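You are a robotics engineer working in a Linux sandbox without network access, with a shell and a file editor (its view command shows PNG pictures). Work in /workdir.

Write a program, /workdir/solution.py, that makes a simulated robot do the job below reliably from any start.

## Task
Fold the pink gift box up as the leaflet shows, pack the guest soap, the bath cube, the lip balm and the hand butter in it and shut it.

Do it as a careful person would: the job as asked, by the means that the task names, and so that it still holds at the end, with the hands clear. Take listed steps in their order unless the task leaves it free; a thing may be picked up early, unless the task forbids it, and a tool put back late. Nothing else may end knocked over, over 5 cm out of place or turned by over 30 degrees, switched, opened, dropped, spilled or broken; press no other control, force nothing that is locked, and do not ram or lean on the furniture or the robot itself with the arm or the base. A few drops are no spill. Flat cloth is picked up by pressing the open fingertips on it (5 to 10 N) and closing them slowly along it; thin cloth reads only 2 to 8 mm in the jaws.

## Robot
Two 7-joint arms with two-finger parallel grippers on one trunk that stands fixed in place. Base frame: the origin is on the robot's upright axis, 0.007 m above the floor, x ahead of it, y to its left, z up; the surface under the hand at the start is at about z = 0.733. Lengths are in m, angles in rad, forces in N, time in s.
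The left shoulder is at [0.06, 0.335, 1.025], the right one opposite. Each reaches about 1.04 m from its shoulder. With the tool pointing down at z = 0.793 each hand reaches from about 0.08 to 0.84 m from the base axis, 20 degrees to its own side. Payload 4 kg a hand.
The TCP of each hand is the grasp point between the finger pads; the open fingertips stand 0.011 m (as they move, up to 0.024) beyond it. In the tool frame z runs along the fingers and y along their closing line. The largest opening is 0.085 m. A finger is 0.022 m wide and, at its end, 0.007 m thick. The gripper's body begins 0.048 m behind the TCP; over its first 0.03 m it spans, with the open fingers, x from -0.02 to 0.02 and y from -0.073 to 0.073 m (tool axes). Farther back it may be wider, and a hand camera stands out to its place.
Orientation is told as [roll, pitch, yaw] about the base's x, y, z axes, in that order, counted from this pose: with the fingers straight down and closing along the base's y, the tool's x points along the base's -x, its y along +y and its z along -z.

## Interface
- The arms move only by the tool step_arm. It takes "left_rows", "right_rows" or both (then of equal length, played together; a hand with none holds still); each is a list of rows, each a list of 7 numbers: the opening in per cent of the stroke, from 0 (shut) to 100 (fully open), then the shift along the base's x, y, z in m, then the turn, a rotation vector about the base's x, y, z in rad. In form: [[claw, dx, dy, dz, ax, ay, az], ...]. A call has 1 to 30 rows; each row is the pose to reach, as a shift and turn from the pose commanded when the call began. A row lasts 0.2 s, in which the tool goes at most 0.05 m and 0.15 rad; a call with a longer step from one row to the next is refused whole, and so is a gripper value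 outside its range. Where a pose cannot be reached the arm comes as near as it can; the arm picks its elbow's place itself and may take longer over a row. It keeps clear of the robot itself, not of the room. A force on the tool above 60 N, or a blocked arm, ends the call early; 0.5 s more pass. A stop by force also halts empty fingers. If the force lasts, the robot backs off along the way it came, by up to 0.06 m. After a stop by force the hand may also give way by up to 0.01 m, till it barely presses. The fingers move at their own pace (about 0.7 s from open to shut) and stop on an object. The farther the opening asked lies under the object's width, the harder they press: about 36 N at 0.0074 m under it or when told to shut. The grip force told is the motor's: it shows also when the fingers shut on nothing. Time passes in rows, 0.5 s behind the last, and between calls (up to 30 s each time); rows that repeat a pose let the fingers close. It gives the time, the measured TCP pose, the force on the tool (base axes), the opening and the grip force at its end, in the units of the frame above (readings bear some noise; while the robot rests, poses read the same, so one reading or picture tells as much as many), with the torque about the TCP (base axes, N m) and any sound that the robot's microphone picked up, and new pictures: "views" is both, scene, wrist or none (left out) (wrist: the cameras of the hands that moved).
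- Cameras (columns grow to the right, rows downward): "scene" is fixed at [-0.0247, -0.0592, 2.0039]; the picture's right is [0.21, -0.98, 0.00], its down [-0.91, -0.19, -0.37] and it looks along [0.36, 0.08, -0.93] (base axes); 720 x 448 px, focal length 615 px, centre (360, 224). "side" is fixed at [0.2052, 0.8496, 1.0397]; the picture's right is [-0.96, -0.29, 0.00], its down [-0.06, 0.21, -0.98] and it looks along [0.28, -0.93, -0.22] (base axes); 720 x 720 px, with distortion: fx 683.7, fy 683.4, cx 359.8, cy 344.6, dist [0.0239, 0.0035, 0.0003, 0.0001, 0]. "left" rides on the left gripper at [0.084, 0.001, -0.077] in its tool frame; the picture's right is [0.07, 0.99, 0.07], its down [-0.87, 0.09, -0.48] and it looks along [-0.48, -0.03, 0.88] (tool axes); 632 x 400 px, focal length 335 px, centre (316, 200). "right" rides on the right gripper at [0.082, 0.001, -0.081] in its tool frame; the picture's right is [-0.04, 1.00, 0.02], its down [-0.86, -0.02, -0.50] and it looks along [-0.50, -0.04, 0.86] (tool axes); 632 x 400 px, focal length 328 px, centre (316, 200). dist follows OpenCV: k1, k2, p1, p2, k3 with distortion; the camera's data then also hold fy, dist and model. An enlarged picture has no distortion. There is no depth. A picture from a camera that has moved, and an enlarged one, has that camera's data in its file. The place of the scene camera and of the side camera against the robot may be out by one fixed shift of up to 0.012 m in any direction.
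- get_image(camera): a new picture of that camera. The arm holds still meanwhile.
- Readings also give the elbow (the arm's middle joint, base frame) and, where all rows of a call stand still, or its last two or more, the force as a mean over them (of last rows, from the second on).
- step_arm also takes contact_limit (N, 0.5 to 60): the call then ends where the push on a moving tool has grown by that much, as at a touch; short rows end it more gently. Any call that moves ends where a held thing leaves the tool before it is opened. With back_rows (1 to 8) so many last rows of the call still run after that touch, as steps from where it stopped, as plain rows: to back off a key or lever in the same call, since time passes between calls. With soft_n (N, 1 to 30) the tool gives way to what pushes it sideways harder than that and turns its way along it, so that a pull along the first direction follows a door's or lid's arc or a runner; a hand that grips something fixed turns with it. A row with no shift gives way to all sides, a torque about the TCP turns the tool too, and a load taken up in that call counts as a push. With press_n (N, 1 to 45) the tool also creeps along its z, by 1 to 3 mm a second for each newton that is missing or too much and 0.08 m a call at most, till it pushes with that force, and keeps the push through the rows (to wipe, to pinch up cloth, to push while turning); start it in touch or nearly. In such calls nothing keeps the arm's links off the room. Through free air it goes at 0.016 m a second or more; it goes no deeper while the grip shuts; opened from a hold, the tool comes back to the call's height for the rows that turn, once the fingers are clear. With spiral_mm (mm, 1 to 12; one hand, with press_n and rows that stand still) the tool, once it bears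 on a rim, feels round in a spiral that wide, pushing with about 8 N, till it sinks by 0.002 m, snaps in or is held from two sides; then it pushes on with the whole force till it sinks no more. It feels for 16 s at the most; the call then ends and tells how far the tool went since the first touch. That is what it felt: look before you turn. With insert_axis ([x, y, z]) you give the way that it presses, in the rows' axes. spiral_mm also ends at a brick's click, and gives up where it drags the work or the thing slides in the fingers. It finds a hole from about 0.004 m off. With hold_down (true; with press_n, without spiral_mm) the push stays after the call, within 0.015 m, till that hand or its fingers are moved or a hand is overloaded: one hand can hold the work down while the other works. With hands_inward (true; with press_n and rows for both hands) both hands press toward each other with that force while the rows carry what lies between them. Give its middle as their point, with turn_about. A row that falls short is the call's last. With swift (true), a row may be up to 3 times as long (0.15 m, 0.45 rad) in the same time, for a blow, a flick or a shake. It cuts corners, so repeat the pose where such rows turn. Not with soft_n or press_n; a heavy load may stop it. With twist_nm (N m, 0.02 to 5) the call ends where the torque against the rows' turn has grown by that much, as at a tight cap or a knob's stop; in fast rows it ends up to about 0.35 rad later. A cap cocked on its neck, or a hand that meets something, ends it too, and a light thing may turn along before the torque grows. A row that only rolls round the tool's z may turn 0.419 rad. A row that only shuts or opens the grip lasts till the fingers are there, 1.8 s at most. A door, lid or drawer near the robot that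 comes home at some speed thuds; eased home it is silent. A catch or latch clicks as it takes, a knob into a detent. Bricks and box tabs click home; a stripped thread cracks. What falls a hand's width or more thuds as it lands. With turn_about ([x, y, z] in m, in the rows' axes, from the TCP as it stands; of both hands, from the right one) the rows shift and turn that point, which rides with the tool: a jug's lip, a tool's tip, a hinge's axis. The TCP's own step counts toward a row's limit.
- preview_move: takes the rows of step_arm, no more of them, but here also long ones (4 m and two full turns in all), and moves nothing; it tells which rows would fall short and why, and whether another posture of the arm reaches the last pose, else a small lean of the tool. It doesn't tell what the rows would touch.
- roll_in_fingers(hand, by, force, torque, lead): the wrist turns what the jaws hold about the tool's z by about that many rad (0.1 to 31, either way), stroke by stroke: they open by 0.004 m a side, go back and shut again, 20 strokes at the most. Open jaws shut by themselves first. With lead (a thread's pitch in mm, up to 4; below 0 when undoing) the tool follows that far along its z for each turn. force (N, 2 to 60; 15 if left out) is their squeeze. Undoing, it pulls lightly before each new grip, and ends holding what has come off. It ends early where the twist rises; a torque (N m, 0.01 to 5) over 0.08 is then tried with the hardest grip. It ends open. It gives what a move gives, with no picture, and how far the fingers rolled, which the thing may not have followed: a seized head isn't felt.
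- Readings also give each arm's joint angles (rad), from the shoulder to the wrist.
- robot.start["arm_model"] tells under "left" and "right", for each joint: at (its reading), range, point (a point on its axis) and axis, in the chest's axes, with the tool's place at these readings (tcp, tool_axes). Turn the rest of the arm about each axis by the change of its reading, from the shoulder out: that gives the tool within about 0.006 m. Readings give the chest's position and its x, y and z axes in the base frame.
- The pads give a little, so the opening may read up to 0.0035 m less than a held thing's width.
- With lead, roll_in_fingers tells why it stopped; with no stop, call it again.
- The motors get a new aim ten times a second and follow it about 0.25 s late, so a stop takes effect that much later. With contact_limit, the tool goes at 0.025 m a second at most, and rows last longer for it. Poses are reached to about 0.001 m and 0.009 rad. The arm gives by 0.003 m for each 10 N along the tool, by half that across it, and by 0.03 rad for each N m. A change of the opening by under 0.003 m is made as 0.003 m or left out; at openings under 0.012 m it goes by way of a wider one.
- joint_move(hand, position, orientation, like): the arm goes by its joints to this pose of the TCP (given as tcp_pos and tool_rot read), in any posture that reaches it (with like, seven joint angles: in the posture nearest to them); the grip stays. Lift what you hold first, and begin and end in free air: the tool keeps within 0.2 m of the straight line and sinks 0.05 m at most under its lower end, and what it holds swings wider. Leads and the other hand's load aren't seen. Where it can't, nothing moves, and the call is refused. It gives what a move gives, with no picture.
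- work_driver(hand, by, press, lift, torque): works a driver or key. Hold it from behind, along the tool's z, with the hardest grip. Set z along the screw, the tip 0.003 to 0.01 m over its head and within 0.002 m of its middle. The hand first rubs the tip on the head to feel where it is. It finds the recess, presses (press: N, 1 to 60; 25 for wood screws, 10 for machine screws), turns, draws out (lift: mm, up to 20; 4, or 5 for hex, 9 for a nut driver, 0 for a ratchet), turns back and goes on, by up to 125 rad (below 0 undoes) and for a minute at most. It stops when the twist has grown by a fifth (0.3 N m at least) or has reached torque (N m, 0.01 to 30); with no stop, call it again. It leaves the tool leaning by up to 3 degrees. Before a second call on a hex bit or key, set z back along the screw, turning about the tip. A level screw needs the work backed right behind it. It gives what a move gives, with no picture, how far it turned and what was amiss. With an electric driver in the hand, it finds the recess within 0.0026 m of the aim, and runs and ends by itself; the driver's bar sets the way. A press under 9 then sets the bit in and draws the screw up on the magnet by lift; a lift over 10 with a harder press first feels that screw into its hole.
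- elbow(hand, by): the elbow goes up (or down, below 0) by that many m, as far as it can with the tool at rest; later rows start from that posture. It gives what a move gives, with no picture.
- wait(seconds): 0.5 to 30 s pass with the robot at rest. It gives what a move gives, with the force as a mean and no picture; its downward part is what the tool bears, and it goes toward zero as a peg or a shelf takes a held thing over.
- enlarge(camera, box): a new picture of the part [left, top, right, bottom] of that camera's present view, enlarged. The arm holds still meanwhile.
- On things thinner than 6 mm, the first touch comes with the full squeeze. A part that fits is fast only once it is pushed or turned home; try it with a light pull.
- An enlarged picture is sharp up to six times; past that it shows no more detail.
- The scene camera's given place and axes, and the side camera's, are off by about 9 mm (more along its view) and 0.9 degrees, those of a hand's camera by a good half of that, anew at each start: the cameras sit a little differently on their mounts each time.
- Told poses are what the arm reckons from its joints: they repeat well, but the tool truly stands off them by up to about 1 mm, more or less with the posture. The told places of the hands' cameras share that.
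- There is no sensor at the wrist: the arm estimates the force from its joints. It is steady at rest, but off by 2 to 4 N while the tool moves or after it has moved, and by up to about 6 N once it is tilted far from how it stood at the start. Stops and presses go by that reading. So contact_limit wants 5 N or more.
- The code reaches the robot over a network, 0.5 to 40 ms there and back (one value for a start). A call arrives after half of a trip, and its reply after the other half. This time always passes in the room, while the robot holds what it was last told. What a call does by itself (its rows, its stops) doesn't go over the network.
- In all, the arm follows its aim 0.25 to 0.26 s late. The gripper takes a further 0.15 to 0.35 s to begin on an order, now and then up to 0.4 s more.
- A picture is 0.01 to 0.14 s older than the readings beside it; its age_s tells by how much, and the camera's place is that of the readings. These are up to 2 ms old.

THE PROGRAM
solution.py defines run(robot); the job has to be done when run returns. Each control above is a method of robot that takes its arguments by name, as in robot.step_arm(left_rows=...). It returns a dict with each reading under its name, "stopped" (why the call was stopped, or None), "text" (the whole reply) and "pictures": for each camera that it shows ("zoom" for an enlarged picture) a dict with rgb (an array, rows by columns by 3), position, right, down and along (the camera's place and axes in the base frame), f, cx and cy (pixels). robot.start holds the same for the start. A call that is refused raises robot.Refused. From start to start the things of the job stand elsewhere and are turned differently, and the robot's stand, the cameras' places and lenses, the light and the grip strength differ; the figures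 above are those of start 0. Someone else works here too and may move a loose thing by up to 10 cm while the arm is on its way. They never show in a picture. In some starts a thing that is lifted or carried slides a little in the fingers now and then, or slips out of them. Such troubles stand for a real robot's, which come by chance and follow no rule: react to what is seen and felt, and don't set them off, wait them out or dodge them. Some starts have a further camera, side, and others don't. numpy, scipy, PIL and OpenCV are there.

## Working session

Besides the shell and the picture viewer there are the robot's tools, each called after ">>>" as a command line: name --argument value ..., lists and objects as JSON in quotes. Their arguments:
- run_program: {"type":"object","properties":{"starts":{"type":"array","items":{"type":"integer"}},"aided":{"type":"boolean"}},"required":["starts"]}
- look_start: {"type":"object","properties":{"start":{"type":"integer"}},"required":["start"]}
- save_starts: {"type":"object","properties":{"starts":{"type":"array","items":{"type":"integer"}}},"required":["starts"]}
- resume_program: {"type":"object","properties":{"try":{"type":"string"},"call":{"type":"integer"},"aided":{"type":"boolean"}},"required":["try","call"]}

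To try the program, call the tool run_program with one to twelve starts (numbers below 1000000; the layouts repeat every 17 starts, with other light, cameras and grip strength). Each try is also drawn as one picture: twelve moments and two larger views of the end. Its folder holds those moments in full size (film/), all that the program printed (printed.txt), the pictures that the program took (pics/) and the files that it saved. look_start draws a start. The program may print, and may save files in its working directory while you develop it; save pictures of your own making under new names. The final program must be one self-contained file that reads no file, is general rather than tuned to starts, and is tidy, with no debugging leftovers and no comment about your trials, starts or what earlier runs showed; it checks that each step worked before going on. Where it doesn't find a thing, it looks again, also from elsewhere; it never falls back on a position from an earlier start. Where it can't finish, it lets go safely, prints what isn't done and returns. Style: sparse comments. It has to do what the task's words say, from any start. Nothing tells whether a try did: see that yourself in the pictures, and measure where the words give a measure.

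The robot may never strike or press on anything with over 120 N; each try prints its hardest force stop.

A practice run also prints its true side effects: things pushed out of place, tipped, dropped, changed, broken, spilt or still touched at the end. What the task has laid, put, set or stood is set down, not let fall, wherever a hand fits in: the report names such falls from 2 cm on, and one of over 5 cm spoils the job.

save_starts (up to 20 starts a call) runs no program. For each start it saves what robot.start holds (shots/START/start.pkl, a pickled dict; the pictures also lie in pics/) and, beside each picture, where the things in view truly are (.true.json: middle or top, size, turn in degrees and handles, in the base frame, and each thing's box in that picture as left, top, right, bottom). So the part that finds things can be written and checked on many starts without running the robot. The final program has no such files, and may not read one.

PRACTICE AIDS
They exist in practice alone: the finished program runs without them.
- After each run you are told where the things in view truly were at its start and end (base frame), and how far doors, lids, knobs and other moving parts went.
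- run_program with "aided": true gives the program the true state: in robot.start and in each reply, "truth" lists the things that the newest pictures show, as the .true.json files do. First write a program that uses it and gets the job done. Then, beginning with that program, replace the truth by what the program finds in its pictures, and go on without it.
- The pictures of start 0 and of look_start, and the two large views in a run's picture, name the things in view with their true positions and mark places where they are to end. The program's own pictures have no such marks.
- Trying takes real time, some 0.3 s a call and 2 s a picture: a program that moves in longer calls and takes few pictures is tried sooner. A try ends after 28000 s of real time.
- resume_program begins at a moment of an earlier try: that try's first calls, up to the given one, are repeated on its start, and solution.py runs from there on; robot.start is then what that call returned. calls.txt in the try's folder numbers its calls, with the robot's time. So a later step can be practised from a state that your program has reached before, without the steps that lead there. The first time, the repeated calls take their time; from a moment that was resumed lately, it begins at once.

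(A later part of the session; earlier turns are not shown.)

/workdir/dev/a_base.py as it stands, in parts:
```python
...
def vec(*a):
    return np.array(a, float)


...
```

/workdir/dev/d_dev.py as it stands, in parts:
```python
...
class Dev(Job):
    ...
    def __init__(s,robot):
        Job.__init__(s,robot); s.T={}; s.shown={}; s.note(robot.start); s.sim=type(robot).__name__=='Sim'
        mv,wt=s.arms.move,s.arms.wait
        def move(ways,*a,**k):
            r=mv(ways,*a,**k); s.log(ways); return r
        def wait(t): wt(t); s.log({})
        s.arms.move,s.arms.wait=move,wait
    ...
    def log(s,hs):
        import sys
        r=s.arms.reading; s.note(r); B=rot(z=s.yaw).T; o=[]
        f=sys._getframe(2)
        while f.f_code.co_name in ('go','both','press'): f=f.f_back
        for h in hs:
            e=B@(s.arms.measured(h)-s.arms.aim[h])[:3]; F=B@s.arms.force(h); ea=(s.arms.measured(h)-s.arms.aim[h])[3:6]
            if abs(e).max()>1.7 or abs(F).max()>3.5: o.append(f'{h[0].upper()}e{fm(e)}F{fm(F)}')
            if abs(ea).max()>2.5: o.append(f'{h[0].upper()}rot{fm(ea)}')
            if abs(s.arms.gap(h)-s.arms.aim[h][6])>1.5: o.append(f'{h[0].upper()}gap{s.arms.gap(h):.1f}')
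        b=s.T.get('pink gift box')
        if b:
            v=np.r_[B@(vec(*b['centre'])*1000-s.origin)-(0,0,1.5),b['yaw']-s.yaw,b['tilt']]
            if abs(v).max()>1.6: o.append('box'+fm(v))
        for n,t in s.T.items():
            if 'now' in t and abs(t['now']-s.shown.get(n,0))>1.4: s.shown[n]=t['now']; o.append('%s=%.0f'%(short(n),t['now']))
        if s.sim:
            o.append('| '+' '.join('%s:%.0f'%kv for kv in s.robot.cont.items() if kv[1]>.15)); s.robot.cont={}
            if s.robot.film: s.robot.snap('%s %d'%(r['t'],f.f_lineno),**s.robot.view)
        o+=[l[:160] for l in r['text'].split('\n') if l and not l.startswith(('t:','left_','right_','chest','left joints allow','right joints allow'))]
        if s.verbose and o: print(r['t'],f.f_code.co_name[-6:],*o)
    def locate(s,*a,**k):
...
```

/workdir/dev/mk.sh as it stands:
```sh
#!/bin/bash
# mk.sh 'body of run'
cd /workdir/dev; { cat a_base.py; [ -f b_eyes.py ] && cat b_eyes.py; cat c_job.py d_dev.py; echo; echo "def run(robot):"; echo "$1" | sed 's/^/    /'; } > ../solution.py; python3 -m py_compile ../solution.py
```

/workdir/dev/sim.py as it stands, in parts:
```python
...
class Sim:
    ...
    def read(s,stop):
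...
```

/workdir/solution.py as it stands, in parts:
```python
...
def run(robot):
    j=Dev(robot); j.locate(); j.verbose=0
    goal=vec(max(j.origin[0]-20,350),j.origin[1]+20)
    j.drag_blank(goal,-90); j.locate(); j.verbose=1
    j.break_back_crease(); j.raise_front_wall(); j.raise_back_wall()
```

```bash
cd /workdir && cat dev/sim.py && cat dev/rs.py && cat dev/util.py dev/mont.py dev/last.sh dev/out.sh
```

```text
import sys,os; sys.path.insert(0,os.path.dirname(__file__))
import numpy as np, mujoco, cv2
from a_base import *
from PIL import Image
def S(*a): return ' '.join('%g'%x for x in np.r_[a])
def short(n): return ''.join('G' if w=='wing' else w[0] for w in n.split())
def bar(a,b,hx,ht,name):
    a,b=vec(*a),vec(*b); d=b-a
    return f'<geom name="{name}" class="h" type="box" pos="{S(0,(a+b)/2)}" size="{S(hx,np.hypot(*d)/2,ht)}" euler="{np.degrees(np.arctan2(d[1],d[0]))} 0 0"/>'
def hand(h,mu):
    f='';eq='';act=''
    for k in (0,1):
        n=f'{h}{k}'
        f+=f'''<body euler="0 0 {180*k}" gravcomp="1"><body pos="0 .0306 .0549" gravcomp="1"><joint name="{n}d" axis="1 0 0" class="f" range="-1 45.7" solreflimit=".003 1" solimplimit=".99 .999 .001"/>
        {bar((0,0),(.036,-.0043),.0115,.006,n+'drv')}{bar((.0315,-.00376),(.0376,.0435),.0115,.006,n+'cpl')}
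        <body pos="0 .0376 .0435" gravcomp="1"><joint name="{n}f" axis="-1 0 0" class="f"/>{bar((.005,-.002),(-.021,.0075),.0135,.0065,n+'knu')}
        <geom name="{n}pad" class="h" type="box" pos="0 -.02225 .03225" size=".011 .00325 .01875" friction="{mu}" priority="1"/>
        <geom name="{n}bak" class="h" type="box" pos="0 -.01575 .028" size=".011 .00325 .017" friction="{mu}" priority="1"/></body></body>
        <body pos="0 .0132 .0609" gravcomp="1"><joint name="{n}s" axis="1 0 0" class="f"/>{bar((0,0),(.037,.044),.0185,.006,n+'lnk')}</body></body>'''
        eq+=f'<joint joint1="{n}f" joint2="{h}0d"/><joint joint1="{n}s" joint2="{h}0d"/>'
    eq+=f'<joint joint1="{h}1d" joint2="{h}0d"/>'
    sl=''.join(f'<joint name="{h}{a}" type="slide" axis="{S(np.eye(3)[i])}" stiffness="{k}" damping="90" armature="1"/>' for i,(a,k) in enumerate(zip('xyz',(1200,1200,2500))))
    b=f'''<body name="{h}" gravcomp="1">{sl}<joint name="{h}r" type="ball" stiffness="40" damping="2" armature=".02"/>
    <inertial pos="0 0 0" mass=".3" diaginertia=".001 .001 .001"/><body pos="0 0 -.1388" gravcomp="1">
    <geom name="{h}_body" class="h" type="box" pos="0 0 .05" size=".03 .0425 .025"/><geom name="{h}_wrist" class="h" type="cylinder" pos="0 0 -.085" size=".045 .115"/>
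    <geom name="{h}_cam" class="h" type="box" pos=".088 0 .046" size=".015 .018 .015" euler="0 -29 0"/><geom name="{h}_brk" class="h" type="box" pos=".06 0 .035" size=".025 .005 .004"/>{f}</body></body>'''
    return b,eq,f'<position name="{h}" joint="{h}0d" kp="60" kv="2" forcerange="-4 4"/>'
ITEMS={'guest soap':('box',(.0305,.0195,.011),(-.035,.045)),'bath cube':('box',(.0185,.0185,.012),(.035,-.045)),'lip balm':('cylinder',(.0195,.0095),(-.035,-.045)),'hand butter':('cylinder',(.0205,.0115),(.035,.045))}
class Sim:
    class Refused(Exception): pass
    def __init__(s,keep=.565,mu=.9,muc=.5,mut=.5,stiff=1.,edge=-.15,tuck_latch=False):
        s.keep=keep; s.stiff=stiff; s.tuck_latch=tuck_latch
        meshes=[]; s.L={}
        def body(n,pp):
            par,p,ax,out=PANELS[n]; p=vec(*p,0)/1000; out=np.array(out)/1000-p[:2]
            meshes.append(f'<mesh name="{n}" vertex="{S(np.ravel([[x,y,z] for x,y in out for z in (-.0015,.0015)]))}"/>')
            if par: on=out[np.abs(out@vec(ax[1],ax[0]))<1e-5]; s.L[n]=np.linalg.norm(on[0]-on[1])
            j=f'<joint name="{n}" axis="{S(ax,0)}" damping=".002" armature="2e-5" frictionloss="{.075*s.L[n]}" solreffriction=".003 1" solimpfriction=".999 .9999 .001"/>' if par else '<freejoint name="box"/>'
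            return f'<body name="{n}" pos="{S(p-pp)}" {"" if par else "euler=%s0 0 -90%s"%(chr(34),chr(34))}>{j}<geom name="{short(n)}" type="mesh" mesh="{n}" density="170" friction="{muc}" contype="1" conaffinity="7"/>'+''.join(body(c,p) for c in PANELS if PANELS[c][0]==n)+'</body>'
        bx=body('floor',-vec(.4,.15,.7415)); H=[hand(h,mu) for h in 'LR']
        it=''.join(f'<body name="{n}" pos="{S(.46+p[1],-.2-p[0],.74+z[-1])}"><freejoint/><geom name="{n.split()[1]}" type="{t}" size="{S(z)}" density="900" friction=".5" conaffinity="7"/></body>' for n,(t,z,p) in ITEMS.items())
        xml=f'''<mujoco><option timestep=".001" integrator="implicitfast" cone="elliptic" impratio="10"><flag multiccd="enable"/></option>
        <default><geom solref=".003 1" solimp=".97 .995 .001"/><equality solref=".003 1" solimp=".99 .999 .001"/><default class="h"><geom density="100"/></default><default class="f"><joint armature=".003" damping=".02"/></default></default>
        <asset>{''.join(meshes)}</asset><worldbody><geom name="table" type="box" pos="{.4+edge+.4} 0 .72" size=".4 .7 .02" friction="{mut}" conaffinity="7"/>
        {bx}{it}{H[0][0].replace('class="h"','class="h" contype="2" conaffinity="4"')}{H[1][0].replace('class="h"','class="h" contype="4" conaffinity="2"')}</worldbody>
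        <contact>{''.join(f'<exclude body1="floor" body2="{n}"/>' for n in PANELS if 'ear' in n)}</contact><equality>{H[0][1]}{H[1][1]}</equality><actuator>{H[0][2]}{H[1][2]}</actuator></mujoco>'''
        s.m=m=mujoco.MjModel.from_xml_string(xml); s.d=d=mujoco.MjData(m)
        s.cmd={'left':(vec(.44,.3,1.06),TOOL_DOWN),'right':(vec(.5,-.2,1.04),TOOL_DOWN)}; s.g={'left':0.,'right':0.}; s.gt=dict(s.g)
        for h in SIDE:
            s.setaim(h,*s.cmd[h]); a=s.adr(h); d.qpos[a:a+7]=m.qpos_spring[a:a+7]
        s.N=list(s.L); s.ja=np.array([m.joint(n).qposadr[0] for n in s.N]); s.ji=np.array([m.joint(n).id for n in s.N]); s.Ls=np.array([s.L[n] for n in s.N])*stiff
        s.rest=np.zeros(len(s.N)); s.peak=s.rest.copy(); s.latched=set(); s.sound=''
        s.crease(0); mujoco.mj_forward(m,d); s.start=s.read(None); s.frames=[]; s.cont={}
    def adr(s,h): return s.m.joint(h[0].upper()+'x').qposadr[0]
    def setaim(s,h,p,R):
        a=s.adr(h); s.m.qpos_spring[a:a+3]=p; q=np.zeros(4); mujoco.mju_mat2Quat(q,np.ravel(R)); s.m.qpos_spring[a+3:a+7]=q
    def crease(s,dt):
        q=s.d.qpos[s.ja]; s.peak=np.maximum(s.peak,abs(q)); br=s.peak>.22
        sg=np.sign(q); r=s.rest*sg; a=abs(q)
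        r=np.where(br&(a>.1),np.maximum(r,(s.keep-.11)*a),r); r=np.where(br,r+np.maximum(s.keep*a-r,0)*dt/3,r); s.rest=np.where(sg!=0,r*sg,s.rest)
        s.m.qpos_spring[s.ja]=s.rest; s.m.jnt_stiffness[s.ji]=s.Ls*np.where(br,np.minimum(5.5,1.1/((1.11-s.keep)*np.maximum(s.peak,.1))),5.5)
        for sd in SIDE:
            i=[s.N.index(sd+x) for x in (' outer wall',' wall top',' inner wall')]
            b=s.d.body(sd+' inner wall'); f=s.d.body('floor')
            t=f.xmat.reshape(3,3).T@(b.xpos+b.xmat.reshape(3,3)@vec(SIDE[sd]*.0578,0,0)-f.xpos)
            if sd not in s.latched and abs(t[0]*SIDE[sd]-.084)<.0015 and t[2]<.0022 and dt: s.latched.add(sd); s.sound+=' click'
            if sd in s.latched: s.m.qpos_spring[s.ja[i]]=np.pi/2; s.m.jnt_stiffness[s.ji[i]]=4
    def tick(s,dt=.01):
        for i,h in enumerate(SIDE):
            s.g[h]+=np.clip(s.gt[h]-s.g[h],-1.15*dt,1.15*dt); s.d.ctrl[i]=s.g[h]
        mujoco.mj_step(s.m,s.d,10); s.crease(dt)
        s.k=getattr(s,'k',0)+1
        if s.k%4==0:
            f=np.zeros(6); now={}
            for i,c in enumerate(s.d.contact):
                a,b=sorted(s.m.geom(g).name for g in c.geom)
                if 'table' in (a,b) and a[0] not in 'LR': continue
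                mujoco.mj_contactForce(s.m,s.d,i,f); k=(a[0]+a[2:] if a[0] in 'LR' else a)+'/'+b; now[k]=now.get(k,0)+f[0]
            for k,v in now.items(): s.cont[k]=max(s.cont.get(k,0),v)
    def F(s,h):
        a=s.adr(h); return (s.d.qpos[a:a+3]-s.m.qpos_spring[a:a+3])*vec(1200,1200,2500)
    def step_arm(s,left_rows=None,right_rows=None,contact_limit=None,views=None):
        rows={h:np.array(r) for h,r in (('left',left_rows),('right',right_rows)) if r is not None}
        c0=dict(s.cmd); stop=None; F0={h:s.F(h) for h in rows}
        for h,r in rows.items():
            assert len(r)<=30 and np.linalg.norm(np.diff(np.vstack([np.zeros(3),r[:,1:4]]),axis=0),axis=1).max()<=.05
        for i in range(len(r)):
            tg={h:(c0[h][0]+r[i,1:4],cv2.Rodrigues(r[i,4:7].copy())[0]@c0[h][1]) for h,r in rows.items()}
            dv={h:turn_between(s.cmd[h][1],tg[h][1]) for h in rows}
            for h,r in rows.items():
                assert np.linalg.norm(dv[h])<=.15
                s.gt[h]=np.arcsin(37/57.5)-np.arcsin((r[i,0]*.426-5.7)/57.5)+(.06 if r[i,0]<.1 else 0)
            for k in range(1,21):
                for h in rows: s.setaim(h,s.cmd[h][0]+(tg[h][0]-s.cmd[h][0])*k/20,cv2.Rodrigues(dv[h]*k/20)[0]@s.cmd[h][1])
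                s.tick()
            s.cmd.update(tg)
            if contact_limit and max(np.linalg.norm(s.F(h)-F0[h]) for h in rows)>contact_limit:
                stop='touch'
                for h in rows: s.cmd[h]=(s.d.body(h[0].upper()).xpos.copy(),s.cmd[h][1]); s.setaim(h,*s.cmd[h])
                break
        for k in range(50): s.tick()
        return s.read(stop)
    def wait(s,seconds):
        for k in range(int(seconds*10)): s.tick(); s.crease(.09)
        return s.read(None)
    def get_image(s,camera): return s.read(None)
    def read(s,stop):
        r={'stopped':stop,'text':s.sound,'t':round(s.d.time,1),'pictures':{}}; s.sound=''
        for h in SIDE:
            b=s.d.body(h[0].upper()); q=s.d.joint(h[0].upper()+'0d').qpos[0]
            r[h+'_tcp_pos']=b.xpos.copy(); r[h+'_tool_rot']=Rotation.from_matrix(b.xmat.reshape(3,3)@TOOL_DOWN).as_euler('xyz'); r[h+'_wrist_force']=s.F(h)
            r[h+'_finger_gap']=2*(.0575*np.sin(np.arcsin(37/57.5)-q)+.0057); r[h+'_gripper_force']=0
        def th(n,name,hz):
            b=s.d.body(n); R=b.xmat.reshape(3,3)
            return dict(name=name,centre=list(b.xpos),yaw=np.degrees(np.arctan2(R[1,0],R[0,0])),tilt=np.degrees(np.arccos(min(1,R[2,2]))),foot_top_z=[b.xpos[2]-hz,b.xpos[2]+hz])
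        r['truth']=[th('floor','pink gift box',.0015)]+[dict(name='pink gift box '+n,now=np.degrees(q)) for n,q in zip(s.N,s.d.qpos[s.ja])]+[dict(th(n,n,z[-1]),size=[2*z[0],2*z[-2],2*z[-1]]) for n,(t,z,p) in ITEMS.items()]
        return r
    def snap(s,label='',eye=(250,-330,260),at=(0,10,60),f=520,w=440,h=330):
        o=s.d.body('floor').xpos*vec(1,1,0)+vec(0,0,.74); B=rot(z=-90); e=o+B@vec(*eye)/1000; z=o+B@vec(*at)/1000-e; z/=np.linalg.norm(z); x=np.cross(z,[0,0,1]); x/=np.linalg.norm(x); y=np.cross(z,x)
        u,v=np.meshgrid(np.arange(w)-w/2,np.arange(h)-h/2); D=z+u[...,None]/f*x+v[...,None]/f*y; D/=np.linalg.norm(D,axis=2,keepdims=True)
        gid=np.zeros(w*h,np.int32); dist=np.zeros(w*h); nrm=np.zeros(w*h*3)
        mujoco.mj_multiRay(s.m,s.d,e,D.ravel(),None,1,-1,gid,dist,nrm,w*h,5.)
        names=[s.m.geom(i).name for i in range(s.m.ngeom)]
        col=np.array([(120,120,170) if n[0]=='L' else (120,160,120) if n[0]=='R' else (170,200,220) if n=='table' else (250,220,60) if n in('soap','cube','balm','butter') else (255,160,180) for n in names]+[(255,255,255)],float)
        sh=.6+.4*(nrm.reshape(-1,3)@vec(-.35,-.45,.82)); im=(col[gid]*sh[:,None]).reshape(h,w,3); G=gid.reshape(h,w)
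        im[1:,1:][(G[1:,1:]!=G[:-1,1:])|(G[1:,1:]!=G[1:,:-1])]*=.4; im=im.astype(np.uint8).copy(); cv2.putText(im,label,(3,14),0,.5,(0,0,0),1); s.frames.append(im)
    def sheet(s,cols=4):
        if not s.frames: return
        fr=s.frames+[s.frames[0]*0]*(-len(s.frames)%cols); Image.fromarray(np.vstack([np.hstack(fr[i:i+cols]) for i in range(0,len(fr),cols)])).save('/tmp/m.png')
"""rs.py LOAD SAVE 'code' [film] [k=v ...]"""
import sys,pickle,os; os.chdir('/workdir/dev')
from sim import *
G=dict(globals()); 
for f in ('c_job.py','d_dev.py'): exec(compile(open(f).read(),f,'exec'),G)
kw=dict(a.split('=') for a in sys.argv[4:] if '=' in a); kw={k:eval(v) for k,v in kw.items()}
view={k:kw.pop(k) for k in ('eye','at','f') if k in kw}
s=Sim(**kw); s.film='film' in sys.argv; s.view=view
K=('cmd','g','gt','rest','peak','latched')
if sys.argv[1]!='-':
    st=pickle.load(open('/tmp/st_'+sys.argv[1],'rb')); s.d.qpos[:]=st['q']; s.m.qpos_spring[:]=st['qs']; s.d.time=st['t']
    for k in K: setattr(s,k,st[k])
    s.crease(0); mujoco.mj_forward(s.m,s.d); s.start=s.read(None)
j=G['Dev'](s); j.origin[2]=740; j.locate()
if sys.argv[1]!='-': j.arms.aim=st['aim']; j.shown=st['shown']
try: exec(sys.argv[3],dict(G,j=j,s=s))
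finally: s.sheet()
pickle.dump(dict({k:getattr(s,k) for k in K},q=s.d.qpos.copy(),qs=s.m.qpos_spring.copy(),t=s.d.time,aim=j.arms.aim,shown=j.shown),open('/tmp/st_'+sys.argv[2],'wb'))
import json, numpy as np, cv2
from PIL import Image
def load(path):
    d=json.load(open(path.replace('.png','.json')))
    d={k:(np.array(v) if isinstance(v,list) else v) for k,v in d.items()}
    d['rgb']=np.array(Image.open(path).convert('RGB'))
    return d
def proj(c,P):
    d=np.asarray(P)-c['position']
    z=d@c['along']; x=d@c['right']/z; y=d@c['down']/z
    if 'dist' in c:
        k1,k2,p1,p2,k3=c['dist']; r2=x*x+y*y; g=1+k1*r2+k2*r2**2+k3*r2**3
        x,y=x*g+2*p1*x*y+p2*(r2+2*x*x),y*g+p1*(r2+2*y*y)+2*p2*x*y
    return np.stack([c['cx']+c['f']*x,c['cy']+c.get('fy',c['f'])*y],-1)
def rect(c,o,ex,ey,xr,yr,res):
    xs=np.arange(xr[0],xr[1],res); ys=np.arange(yr[1],yr[0],-res)
    X,Y=np.meshgrid(xs,ys)
    P=np.array(o)+X[...,None]*ex+Y[...,None]*ey
    uv=proj(c,P).astype(np.float32)-0.5
    return cv2.remap(c['rgb'],uv[...,0],uv[...,1],cv2.INTER_CUBIC)
import sys,glob,os,subprocess
from PIL import Image, ImageDraw
args=sys.argv[1:]
d=args.pop(0) if args and os.path.isdir(args[0]) else subprocess.check_output(['/workdir/dev/last.sh']).decode().strip()
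cols=int(args.pop(0)) if args else 3
fs=[f for f in sorted(glob.glob(d+'/pics/*.png')) if not os.path.basename(f).startswith('000')]
if args: fs=[f for f in fs if any(a in os.path.basename(f) for a in args)]
if not fs: Image.new("RGB",(8,8)).save("/tmp/m.png"); sys.exit()
w=min(720,1800//cols)
ims=[Image.open(f).convert('RGB') for f in fs]; ims=[i.resize((w,i.height*w//i.width),Image.LANCZOS) for i in ims]
rows=[ims[i:i+cols] for i in range(0,len(ims),cols)]
W=Image.new('RGB',(w*cols,sum(max(i.height for i in r) for r in rows))); y=0;k=0
for r in rows:
    for j,i in enumerate(r):
        W.paste(i,(j*w,y)); ImageDraw.Draw(W).text((j*w+3,y+3),os.path.basename(fs[k]),fill=(255,255,0)); k+=1
    y+=max(i.height for i in r)
W.save('/tmp/m.png')
#!/bin/bash
ls -d /workdir/runs/* | sort -V | tail -1
#!/bin/bash
cd /workdir; date; d=$(dev/last.sh); head -c -${1:-1700} $d/printed.txt
```

```bash
cd /workdir && tail -8 runs/021_start0/calls.txt | cut -c1-150 && dev/mk.sh 'j=Dev(robot); j.locate(); j.go("left",j.shifted("left",z=84))
for h in SIDE: j.arms.aim[h][:6]=j.arms.measured(h)[:6]
j.go("right",j.at("right",180,-40,150,30))
j.pinch_front_wall("left"); robot.get_image(camera="left"); robot.get_image(camera="side")
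j.fold_front_ear("right"); j.fold_back_ear("right"); robot.get_image(camera="left"); robot.get_image(camera="scene")
j.fold_side("right"); robot.get_image(camera="left"); robot.get_image(camera="right"); j.log({}); j.note(robot.get_image(camera="scene")); j.log({})'
```

```text
38 76.0 s step_arm
39 76.9 s step_arm
40 77.6 s step_arm
41 78.3 s step_arm
42 85.8 s wait
43 89.1 s step_arm
44 93.1 s step_arm
45 94.2 s step_arm
```

>>> resume_program --try "021_start0" --call 45 --aided true

```text
start 0: the program ran to its end; ended at 155 s after 37 calls; force stops 0; side effects: gift box front is still touched; picture: runs/022_start0/film.png
truly, at the start (base frame, m): pink gift box middle [0.401, 0.168, 0.735], turned -143.0 degrees; guest soap middle [0.443, -0.129, 0.747], turned 4.0 degrees; pink gift box inside top [0.404, 0.165, 0.736], turned -143.0 degrees; bath cube middle [0.348, -0.189, 0.749], turned -96.0 degrees; lip balm middle [0.353, -0.122, 0.747], turned -90.0 degrees; hand butter middle [0.437, -0.191, 0.748], turned -90.0 degrees; pink gift box back wall middle [0.452, 0.102, 0.735], turned to -0.0 degrees (shut 90.0, open 0.0); gift tray middle [0.395, -0.156, 0.739], turned -90.0 degrees; pink gift box lid middle [0.502, 0.037, 0.735], turned to -0.0 degrees (shut 90.0, open 0.0); pink gift box left back ear middle [0.539, 0.171, 0.735], turned to 0.0 degrees (shut 90.0, open 0.0); pink gift box right back ear middle [0.363, 0.035, 0.735], turned to 0.0 degrees (shut 90.0, open 0.0); pink gift box left outer wall middle [0.497, 0.241, 0.735], turned to -0.0 degrees (shut 90.0, open 0.0); pink gift box right outer wall middle [0.306, 0.095, 0.735], turned to -0.0 degrees (shut 90.0, open 0.0); pink gift box left lid wing middle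 [0.582, 0.098, 0.735], turned to 0.0 degrees (shut 90.0, open 0.0); pink gift box front wall middle [0.351, 0.233, 0.735], turned to 0.0 degrees (shut 90.0, open 0.0); pink gift box tuck flap middle [0.549, -0.024, 0.735], turned to -0.0 degrees (shut 90.0, open 0.0)
truly, at the end (base frame, m): pink gift box middle [0.386, 0.191, 0.735], turned -93.0 degrees; guest soap middle [0.443, -0.129, 0.747], turned 4.0 degrees; pink gift box inside top [0.39, 0.191, 0.736], turned -93.0 degrees; bath cube middle [0.348, -0.189, 0.749], turned -96.0 degrees; lip balm middle [0.354, -0.121, 0.747], turned -90.0 degrees; hand butter middle [0.437, -0.191, 0.748], turned -90.0 degrees; pink gift box front wall middle [0.333, 0.194, 0.764], turned to 89.9 degrees (shut 90.0, open 0.0); pink gift box right inner wall middle [0.38, 0.087, 0.802], turned to 58.2 degrees (shut 90.0, open 0.0); pink gift box left front ear middle [0.334, 0.305, 0.762], turned to -12.3 degrees (shut 90.0, open 0.0); pink gift box right lid wing middle [0.45, 0.086, 0.845], turned to 0.1 degrees (shut 90.0, open 0.0); pink gift box right wall top middle [0.379, 0.063, 0.783], turned to 38.6 degrees (shut 90.0, open 0.0); pink gift box left outer wall middle [0.394, 0.311, 0.735], turned to 0.6 degrees (shut 90.0, open 0.0); pink gift box right front ear middle [0.351, 0.105, 0.763], turned to 89.5 degrees (shut 90.0, open 0.0); pink gift box right outer wall middle [0.38, 0.082, 0.757], turned to 50.1 degrees (shut 90.0, open 0.0); pink gift box lid middle [0.456, 0.187, 0.844], turned to 0.5 degrees (shut 90.0, open 0.0); pink gift box left wall top middle [0.396, 0.343, 0.735], turned to 1.0 degrees (shut 90.0, open 0.0)
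truly, parts that move: pink gift box back wall turns from 90 (shut) to 0 (open) degrees: -0 at the start, -0 to 151.7 on the way, 81.8 at the end; pink gift box lid turns from 90 (shut) to 0 (open) degrees: -0 at the start, -0.5 to 7.6 on the way, 0.5 at the end; pink gift box left back ear turns from 90 (shut) to 0 (open) degrees: 0 at the start, -39.4 to 0 on the way, -16.3 at the end; pink gift box right back ear turns from 90 (shut) to 0 (open) degrees: 0 at the start, -39.4 to 159.2 on the way, 87.7 at the end; pink gift box left outer wall turns from 90 (shut) to 0 (open) degrees: -0 at the start, -0.1 to 3.1 on the way, 0.6 at the end; pink gift box right outer wall turns from 90 (shut) to 0 (open) degrees: -0 at the start, -0 to 90.7 on the way, 50.1 at the end; pink gift box left lid wing turns from 90 (shut) to 0 (open) degrees: 0 at the start, 0 to 0.1 on the way, 0.1 at the end; pink gift box front wall turns from 90 (shut) to 0 (open) degrees: 0 at the start, 0 to 146.3 on the way, 89.9 at the end
95.1 run Le[0 1 -13]F[2 2 -2] lfe=-12 lbe=-17 fw=84 bw=89 l=2
98.0 run rfe=-12
103.7 t_wall Lgap2.9 fw=90
104.4 t_wall Le[-0 -0 2]F[-2 1 6] Lgap2.9
105.8 nt_ear bw=87
110.2 nt_ear rfe=168 rbe=-17
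116.7 nt_ear bw=85
119.0 nt_ear rfe=98
124.7 ck_ear bw=89 rbe=71
127.1 ck_ear bw=79 rbe=159
136.2 ck_ear rbe=94
138.6 d_side Lgap2.9 box[1 0 12 0 5] low=3 fw=88
139.7 d_side box[-0 1 12 0 5] row=2
140.5 d_side Le[-0 0 2]F[-1 2 7] Lgap2.9 low=1 fw=90 row=10 rwt=5 riw=5
142.9 d_side row=41 rwt=8 riw=7
144.2 d_side row=43 rwt=6
146.2 d_side row=83 riw=5
147.7 d_side row=91 rwt=42 riw=12
148.6 d_side Re[-0 -1 3]F[0 -1 4] row=89 rwt=77 rbe=96 riw=17
149.7 d_side Re[0 -1 3]F[2 -1 6] row=91 rwt=71 riw=64
150.8 d_side rfe=95 row=89 rwt=73 rbe=91 riw=80
152.5 d_side Rgap9.1 bw=82 rfe=90 rwt=69 rbe=90 riw=111
153.8 d_side rwt=66 riw=99
154.8 d_side row=50 rwt=39 rbe=88 riw=58
```

```bash
cd /workdir && ls runs/022_start0 runs/022_start0/film && python3 dev/mont.py 3
```

```text
runs/022_start0:
calls.txt
film
film.png
pics
printed.txt
solution.py

runs/022_start0/film:
00_0s.png
01_13s.png
02_25s.png
03_38s.png
04_56s.png
05_71s.png
06_93s.png
07_110s.png
08_125s.png
09_137s.png
10_155s.png
11_155s.png
```

View /tmp/m.png

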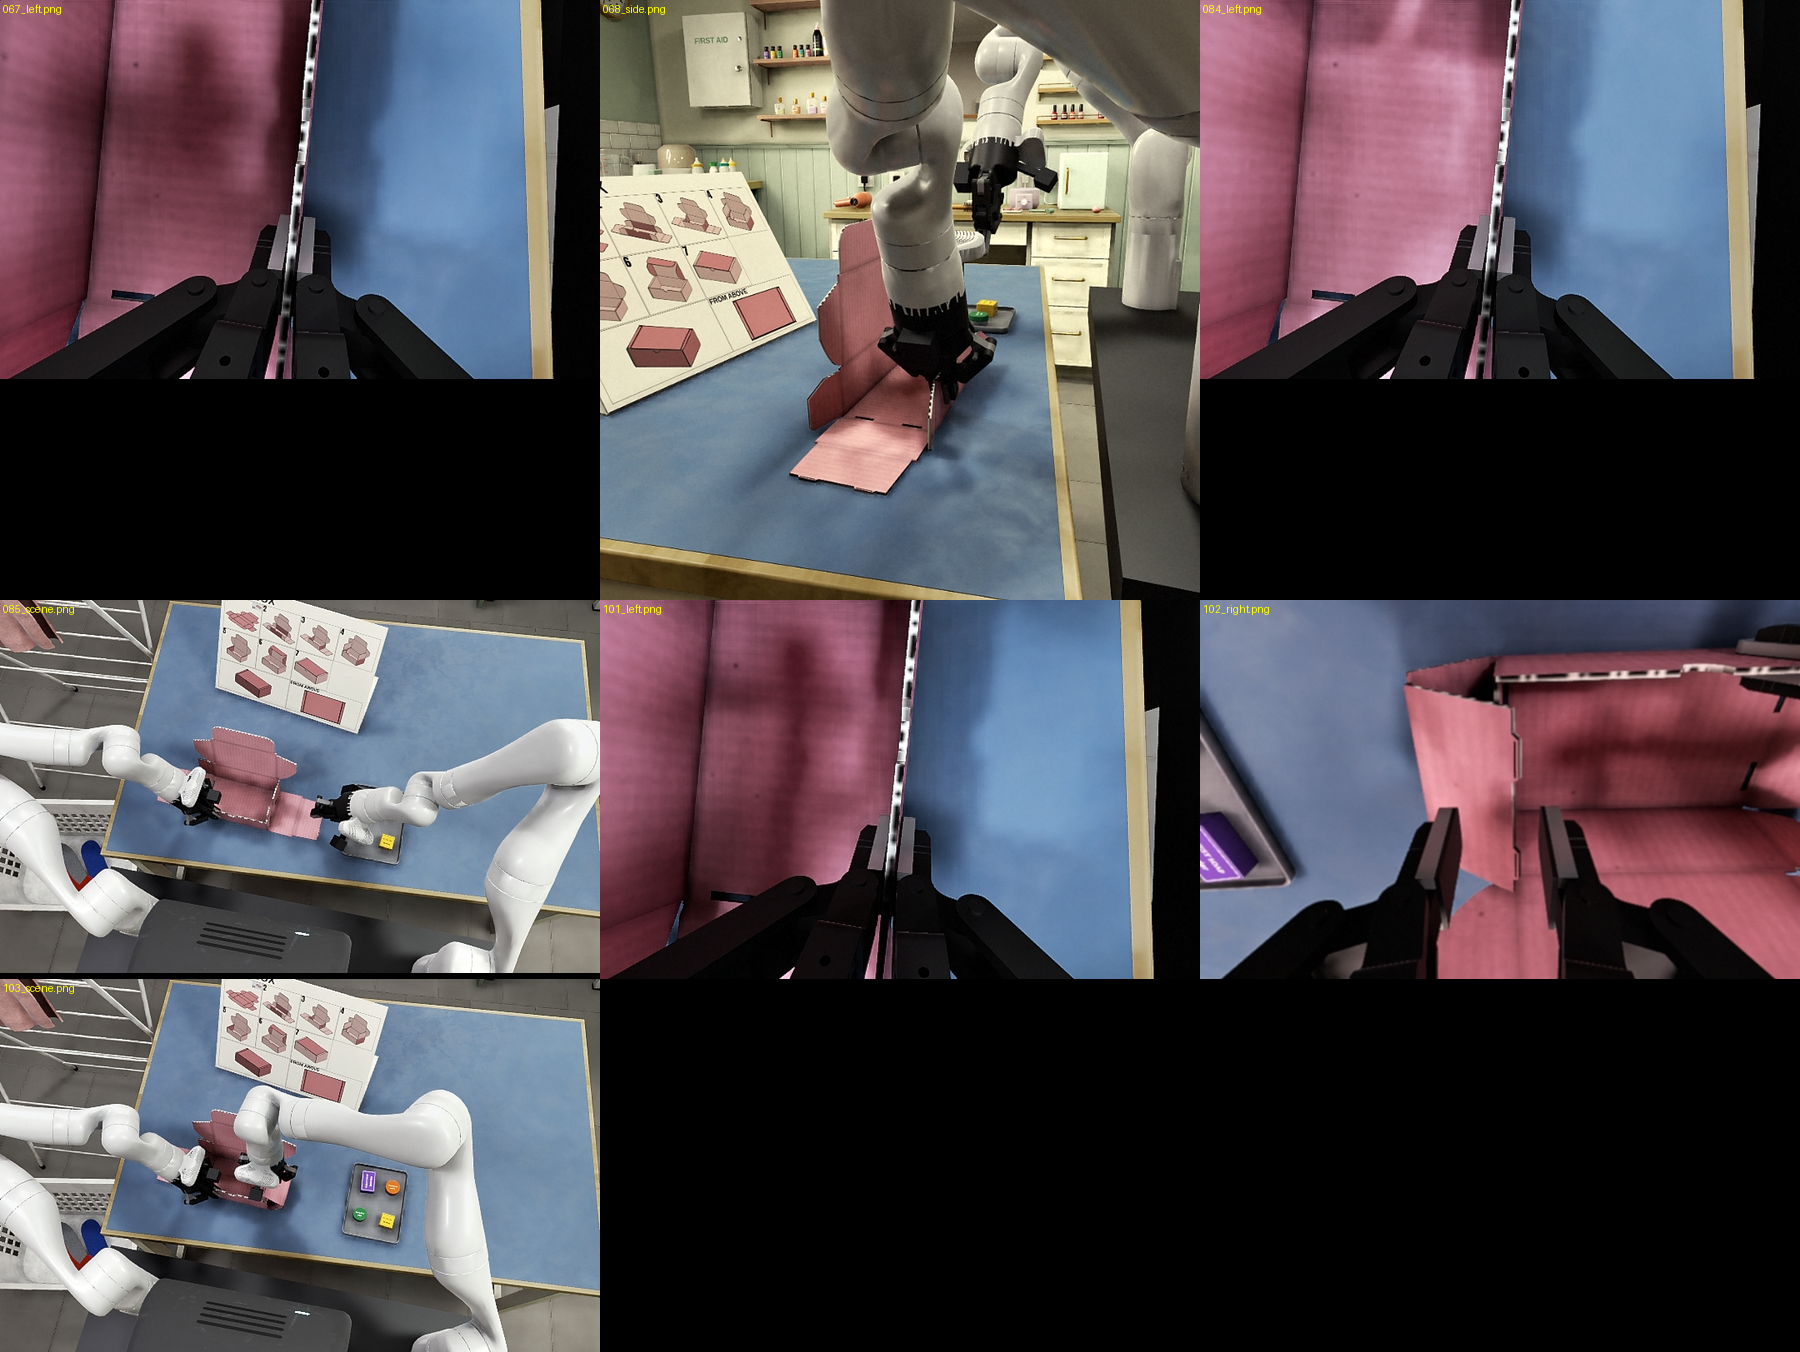

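```bash
cd /workdir && python3 - <<'E'
import re
s=open('dev/d_dev.py').read()
s=s.replace("""        mv,wt=s.arms.move""","""        st=globals().get('STATE')
        if st:
            s.origin=vec(*st['origin']); s.yaw=st['yaw']; s.angle=st['angle']; s.shown=st['shown']; s.arms.aim={h:vec(*a) for h,a in st['aim'].items()}
            s.T={**st['T'],**s.T}
        mv,wt=s.arms.move""")
s=s.replace("""        if s.verbose and o:""","""        if not s.sim:
            import json
            open('states.txt','a').write(json.dumps(dict(t=r['t'],origin=list(s.origin),yaw=s.yaw,angle=s.angle,shown=s.shown,aim={h:list(a) for h,a in s.arms.aim.items()},T={n:{k:v for k,v in t.items() if k in ('centre','yaw','tilt','now','size','foot_top_z')} for n,t in s.T.items()}),default=float)+'\\n')
        if s.verbose and o:""")
open('dev/d_dev.py','w').write(s)
open('dev/st.py','w').write('''import sys,json,os
if len(sys.argv)>2 and os.path.exists(f'/workdir/runs/{sys.argv[1]}/states.txt'):
    d='/workdir/runs/'+sys.argv[1]
    t=[float(l.split()[1]) for l in open(d+'/calls.txt') if l.split()[0]==sys.argv[2]][0]
    S=[json.loads(l) for l in open(d+'/states.txt')]
    print('STATE =',[s for s in S if s['t']<t+.11][-1])
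''')
open('dev/mk.sh','w').write('''#!/bin/bash
# mk.sh 'body of run' [TRY CALL]
cd /workdir/dev; { cat a_base.py; [ -f b_eyes.py ] && cat b_eyes.py; cat c_job.py d_dev.py; python3 st.py $2 $3; echo; echo "def run(robot):"; echo "$1" | sed 's/^/    /'; } > ../solution.py; python3 -m py_compile ../solution.py
''')
E
tail -12 runs/022_start0/calls.txt; head -3 runs/022_start0/calls.txt
```

```text
71 144.2 s step_arm
72 146.2 s step_arm
73 147.7 s step_arm
74 148.6 s step_arm
75 149.7 s step_arm
76 150.8 s step_arm
77 152.5 s step_arm
78 153.8 s step_arm
79 154.8 s step_arm
80 154.8 s get_image
81 154.8 s get_image
82 154.8 s get_image
1 3.5 s step_arm
2 5.1 s step_arm
3 6.2 s step_arm
```

```bash
cd /workdir && dev/mk.sh 'j=Dev(robot); j.locate(); h="right"
j.go(h,j.at(h,87,-6,22),hold=5)
for z in (19,16,13,10,7,4,22): j.go(h,j.at(h,87,-6,z))
robot.get_image(camera="right")
j.go(h,j.at(h,87,-6,22,gap=30),hold=3); j.go(h,j.at(h,87,-6,100,gap=30))
j.note(robot.get_image(camera="right")); j.log({})'
```

```text
(no output)
```

>>> resume_program --try "022_start0" --call 76 --aided true

```text
start 0: the program ran to its end; ended at 162 s after 12 calls; force stops 0; side effects: gift box front is still touched; picture: runs/023_start0/film.png
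truly, at the start (base frame, m): pink gift box middle [0.401, 0.168, 0.735], turned -143.0 degrees; guest soap middle [0.443, -0.129, 0.747], turned 4.0 degrees; pink gift box inside top [0.404, 0.165, 0.736], turned -143.0 degrees; bath cube middle [0.348, -0.189, 0.749], turned -96.0 degrees; lip balm middle [0.353, -0.122, 0.747], turned -90.0 degrees; hand butter middle [0.437, -0.191, 0.748], turned -90.0 degrees; pink gift box back wall middle [0.452, 0.102, 0.735], turned to -0.0 degrees (shut 90.0, open 0.0); gift tray middle [0.395, -0.156, 0.739], turned -90.0 degrees; pink gift box lid middle [0.502, 0.037, 0.735], turned to -0.0 degrees (shut 90.0, open 0.0); pink gift box left back ear middle [0.539, 0.171, 0.735], turned to 0.0 degrees (shut 90.0, open 0.0); pink gift box right back ear middle [0.363, 0.035, 0.735], turned to 0.0 degrees (shut 90.0, open 0.0); pink gift box left outer wall middle [0.497, 0.241, 0.735], turned to -0.0 degrees (shut 90.0, open 0.0); pink gift box right outer wall middle [0.306, 0.095, 0.735], turned to -0.0 degrees (shut 90.0, open 0.0); pink gift box left lid wing middle [0.582, 0.098, 0.735], turned to 0.0 degrees (shut 90.0, open 0.0); pink gift box front wall middle [0.351, 0.233, 0.735], turned to 0.0 degrees (shut 90.0, open 0.0); pink gift box tuck flap middle [0.549, -0.024, 0.735], turned to -0.0 degrees (shut 90.0, open 0.0)
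truly, at the end (base frame, m): pink gift box middle [0.386, 0.191, 0.735], turned -94.0 degrees; guest soap middle [0.443, -0.129, 0.747], turned 4.0 degrees; pink gift box inside top [0.39, 0.191, 0.736], turned -94.0 degrees; bath cube middle [0.348, -0.189, 0.749], turned -96.0 degrees; lip balm middle [0.354, -0.121, 0.747], turned -90.0 degrees; hand butter middle [0.437, -0.191, 0.748], turned -90.0 degrees; pink gift box front wall middle [0.332, 0.194, 0.764], turned to 89.9 degrees (shut 90.0, open 0.0); pink gift box right inner wall middle [0.38, 0.09, 0.799], turned to 65.1 degrees (shut 90.0, open 0.0); pink gift box left front ear middle [0.334, 0.305, 0.762], turned to -12.3 degrees (shut 90.0, open 0.0); pink gift box right lid wing middle [0.449, 0.086, 0.845], turned to 0.1 degrees (shut 90.0, open 0.0); pink gift box right wall top middle [0.378, 0.064, 0.784], turned to 38.5 degrees (shut 90.0, open 0.0); pink gift box left outer wall middle [0.394, 0.311, 0.735], turned to 0.7 degrees (shut 90.0, open 0.0); pink gift box right front ear middle [0.351, 0.105, 0.762], turned to 89.5 degrees (shut 90.0, open 0.0); pink gift box right back ear middle [0.415, 0.101, 0.766], turned to 87.9 degrees (shut 90.0, open 0.0); pink gift box right outer wall middle [0.38, 0.082, 0.758], turned to 51.3 degrees (shut 90.0, open 0.0); pink gift box lid middle [0.455, 0.187, 0.844], turned to 0.7 degrees (shut 90.0, open 0.0)
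truly, parts that move: pink gift box back wall turns from 90 (shut) to 0 (open) degrees: -0 at the start, -0 to 89.4 on the way, 82 at the end; pink gift box lid turns from 90 (shut) to 0 (open) degrees: -0 at the start, -0 to 1.5 on the way, 0.7 at the end; pink gift box left back ear turns from 90 (shut) to 0 (open) degrees: 0 at the start, -16.8 to 0 on the way, -16.3 at the end; pink gift box right back ear turns from 90 (shut) to 0 (open) degrees: 0 at the start, -16.8 to 159.2 on the way, 87.9 at the end; pink gift box left outer wall turns from 90 (shut) to 0 (open) degrees: -0 at the start, -0.1 to 3.1 on the way, 0.7 at the end; pink gift box right outer wall turns from 90 (shut) to 0 (open) degrees: -0 at the start, -0 to 90.7 on the way, 51.3 at the end; pink gift box left lid wing turns from 90 (shut) to 0 (open) degrees: 0 at the start, 0 to 0.1 on the way, 0.1 at the end; pink gift box front wall turns from 90 (shut) to 0 (open) degrees: 0 at the start, 0 to 90.1 on the way, 89.9 at the end
152.5 run Re[2 -0 -3]F[3 -3 0] Rgap9.1 box[1 1 2 0 1] riw=111 rwt=69 row=90 rfe=90 rbe=90 fw=90 lfe=-12 bw=82
153.2 run Rgap9.1
153.9 run Re[1 -0 2]F[3 -4 5] Rgap9.1
154.6 run Re[1 -0 5]F[4 -2 9] Rgap9.1
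155.3 run Re[1 -0 8]F[6 -4 17] Rgap9.1
156.0 run Re[1 -0 11]F[7 -5 21] Rgap9.1
156.7 run Re[1 -0 14]F[9 -6 27] Rgap9.1
158.1 run Re[2 0 -2]F[1 -3 -4] Rgap9.1 box[1 1 2 0 1]
161.0 run riw=100 rwt=62
162.1 run riw=65 rwt=38 row=51 rbe=88
```

```bash
cd /workdir && dev/mk.sh 'j=Dev(robot); j.locate(); h="right"
j.go(h,j.at(h,83,-6,42,gap=20),hold=3)
j.go(h,j.at(h,87,-6,42,gap=12),hold=3)
for z in (37,32,24,16,8): j.go(h,j.at(h,87,-6,z,gap=12))
robot.get_image(camera="right"); print(j.T["right back ear"], j.T["right wall top"])
j.go(h,j.at(h,87,-6,8,gap=30),hold=3); j.go(h,j.at(h,87,-6,100,gap=30))
j.note(robot.get_image(camera="right")); j.log({})'
```

```text
(no output)
```

>>> resume_program --try "022_start0" --call 76 --aided true

```text
start 0: the program crashed; ended at 157 s after 5 calls; force stops 0; side effects: gift box front is still touched; gift box right side is still touched; gift box right inner is still touched; picture: runs/024_start0/film.png
truly, at the start (base frame, m): pink gift box middle [0.401, 0.168, 0.735], turned -143.0 degrees; guest soap middle [0.443, -0.129, 0.747], turned 4.0 degrees; pink gift box inside top [0.404, 0.165, 0.736], turned -143.0 degrees; bath cube middle [0.348, -0.189, 0.749], turned -96.0 degrees; lip balm middle [0.353, -0.122, 0.747], turned -90.0 degrees; hand butter middle [0.437, -0.191, 0.748], turned -90.0 degrees; pink gift box back wall middle [0.452, 0.102, 0.735], turned to -0.0 degrees (shut 90.0, open 0.0); gift tray middle [0.395, -0.156, 0.739], turned -90.0 degrees; pink gift box lid middle [0.502, 0.037, 0.735], turned to -0.0 degrees (shut 90.0, open 0.0); pink gift box left back ear middle [0.539, 0.171, 0.735], turned to 0.0 degrees (shut 90.0, open 0.0); pink gift box right back ear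 middle [0.363, 0.035, 0.735], turned to 0.0 degrees (shut 90.0, open 0.0); pink gift box left outer wall middle [0.497, 0.241, 0.735], turned to -0.0 degrees (shut 90.0, open 0.0); pink gift box right outer wall middle [0.306, 0.095, 0.735], turned to -0.0 degrees (shut 90.0, open 0.0); pink gift box left lid wing middle [0.582, 0.098, 0.735], turned to 0.0 degrees (shut 90.0, open 0.0); pink gift box front wall middle [0.351, 0.233, 0.735], turned to 0.0 degrees (shut 90.0, open 0.0); pink gift box tuck flap middle [0.549, -0.024, 0.735], turned to -0.0 degrees (shut 90.0, open 0.0)
truly, at the end (base frame, m): pink gift box middle [0.387, 0.192, 0.735], turned -93.0 degrees; guest soap middle [0.443, -0.129, 0.747], turned 4.0 degrees; pink gift box inside top [0.391, 0.192, 0.736], turned -93.0 degrees; bath cube middle [0.348, -0.189, 0.749], turned -96.0 degrees; lip balm middle [0.354, -0.121, 0.747], turned -90.0 degrees; hand butter middle [0.437, -0.191, 0.748], turned -90.0 degrees; pink gift box right wall top middle [0.383, 0.105, 0.794], turned to 69.9 degrees (shut 90.0, open 0.0); pink gift box right inner wall middle [0.383, 0.11, 0.767], turned to 105.6 degrees (shut 90.0, open 0.0); pink gift box right outer wall middle [0.383, 0.102, 0.764], turned to 89.6 degrees (shut 90.0, open 0.0); pink gift box right front ear middle [0.352, 0.107, 0.762], turned to 89.9 degrees (shut 90.0, open 0.0); pink gift box front wall middle [0.333, 0.195, 0.764], turned to 89.9 degrees (shut 90.0, open 0.0); pink gift box left front ear middle [0.334, 0.306, 0.762], turned to -12.3 degrees (shut 90.0, open 0.0); pink gift box right lid wing middle [0.451, 0.088, 0.845], turned to 0.1 degrees (shut 90.0, open 0.0); pink gift box left outer wall middle [0.393, 0.312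, 0.735], turned to 0.7 degrees (shut 90.0, open 0.0); pink gift box back wall middle [0.445, 0.189, 0.764], turned to 81.8 degrees (shut 90.0, open 0.0); pink gift box left wall top middle [0.395, 0.345, 0.736], turned to 1.0 degrees (shut 90.0, open 0.0)
truly, parts that move: pink gift box back wall turns from 90 (shut) to 0 (open) degrees: -0 at the start, -0 to 81.8 on the way, 81.8 at the end; pink gift box lid turns from 90 (shut) to 0 (open) degrees: -0 at the start, -0 to -0 on the way, -0 at the end; pink gift box left back ear turns from 90 (shut) to 0 (open) degrees: 0 at the start, 0 to 0 on the way, 0 at the end; pink gift box right back ear turns from 90 (shut) to 0 (open) degrees: 0 at the start, 0 to 0 on the way, 0 at the end; pink gift box left outer wall turns from 90 (shut) to 0 (open) degrees: -0 at the start, -0 to 0.7 on the way, 0.7 at the end; pink gift box right outer wall turns from 90 (shut) to 0 (open) degrees: -0 at the start, -0 to 89.9 on the way, 89.6 at the end; pink gift box left lid wing turns from 90 (shut) to 0 (open) degrees: 0 at the start, 0 to 0 on the way, 0 at the end; pink gift box front wall turns from 90 (shut) to 0 (open) degrees: 0 at the start, 0 to 90.9 on the way, 89.9 at the end
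152.8 run Re[1 0 -2]F[0 -3 -1] box[1 0 2 0 1] riw=84 rwt=69 row=89 rfe=93 fw=91 lfe=-12 bw=81
154.1 run box[1 0 3 0 1] riw=104 rfe=90
155.0 run Re[1 1 1]F[1 -2 4]
155.7 run Re[0 1 5]F[2 -2 9]
157.0 run stopped in row 1 (right hand): the held thing left the tool; the commanded pose is now the measured one
Traceback (most recent call last):
  File "solution.py", line 401, in run
    for z in (37,32,24,16,8): j.go(h,j.at(h,87,-6,z,gap=12))
                              ~~~~^^^^^^^^^^^^^^^^^^^^^^^^^^
  File "solution.py", line 175, in go
    raise Failed(f'the {hand} arm was stopped: {stop}')
<run_path>.Failed: the right arm was stopped: stopped in row 1 (right hand): the held thing left the tool; the commanded pose is now the measured one
```

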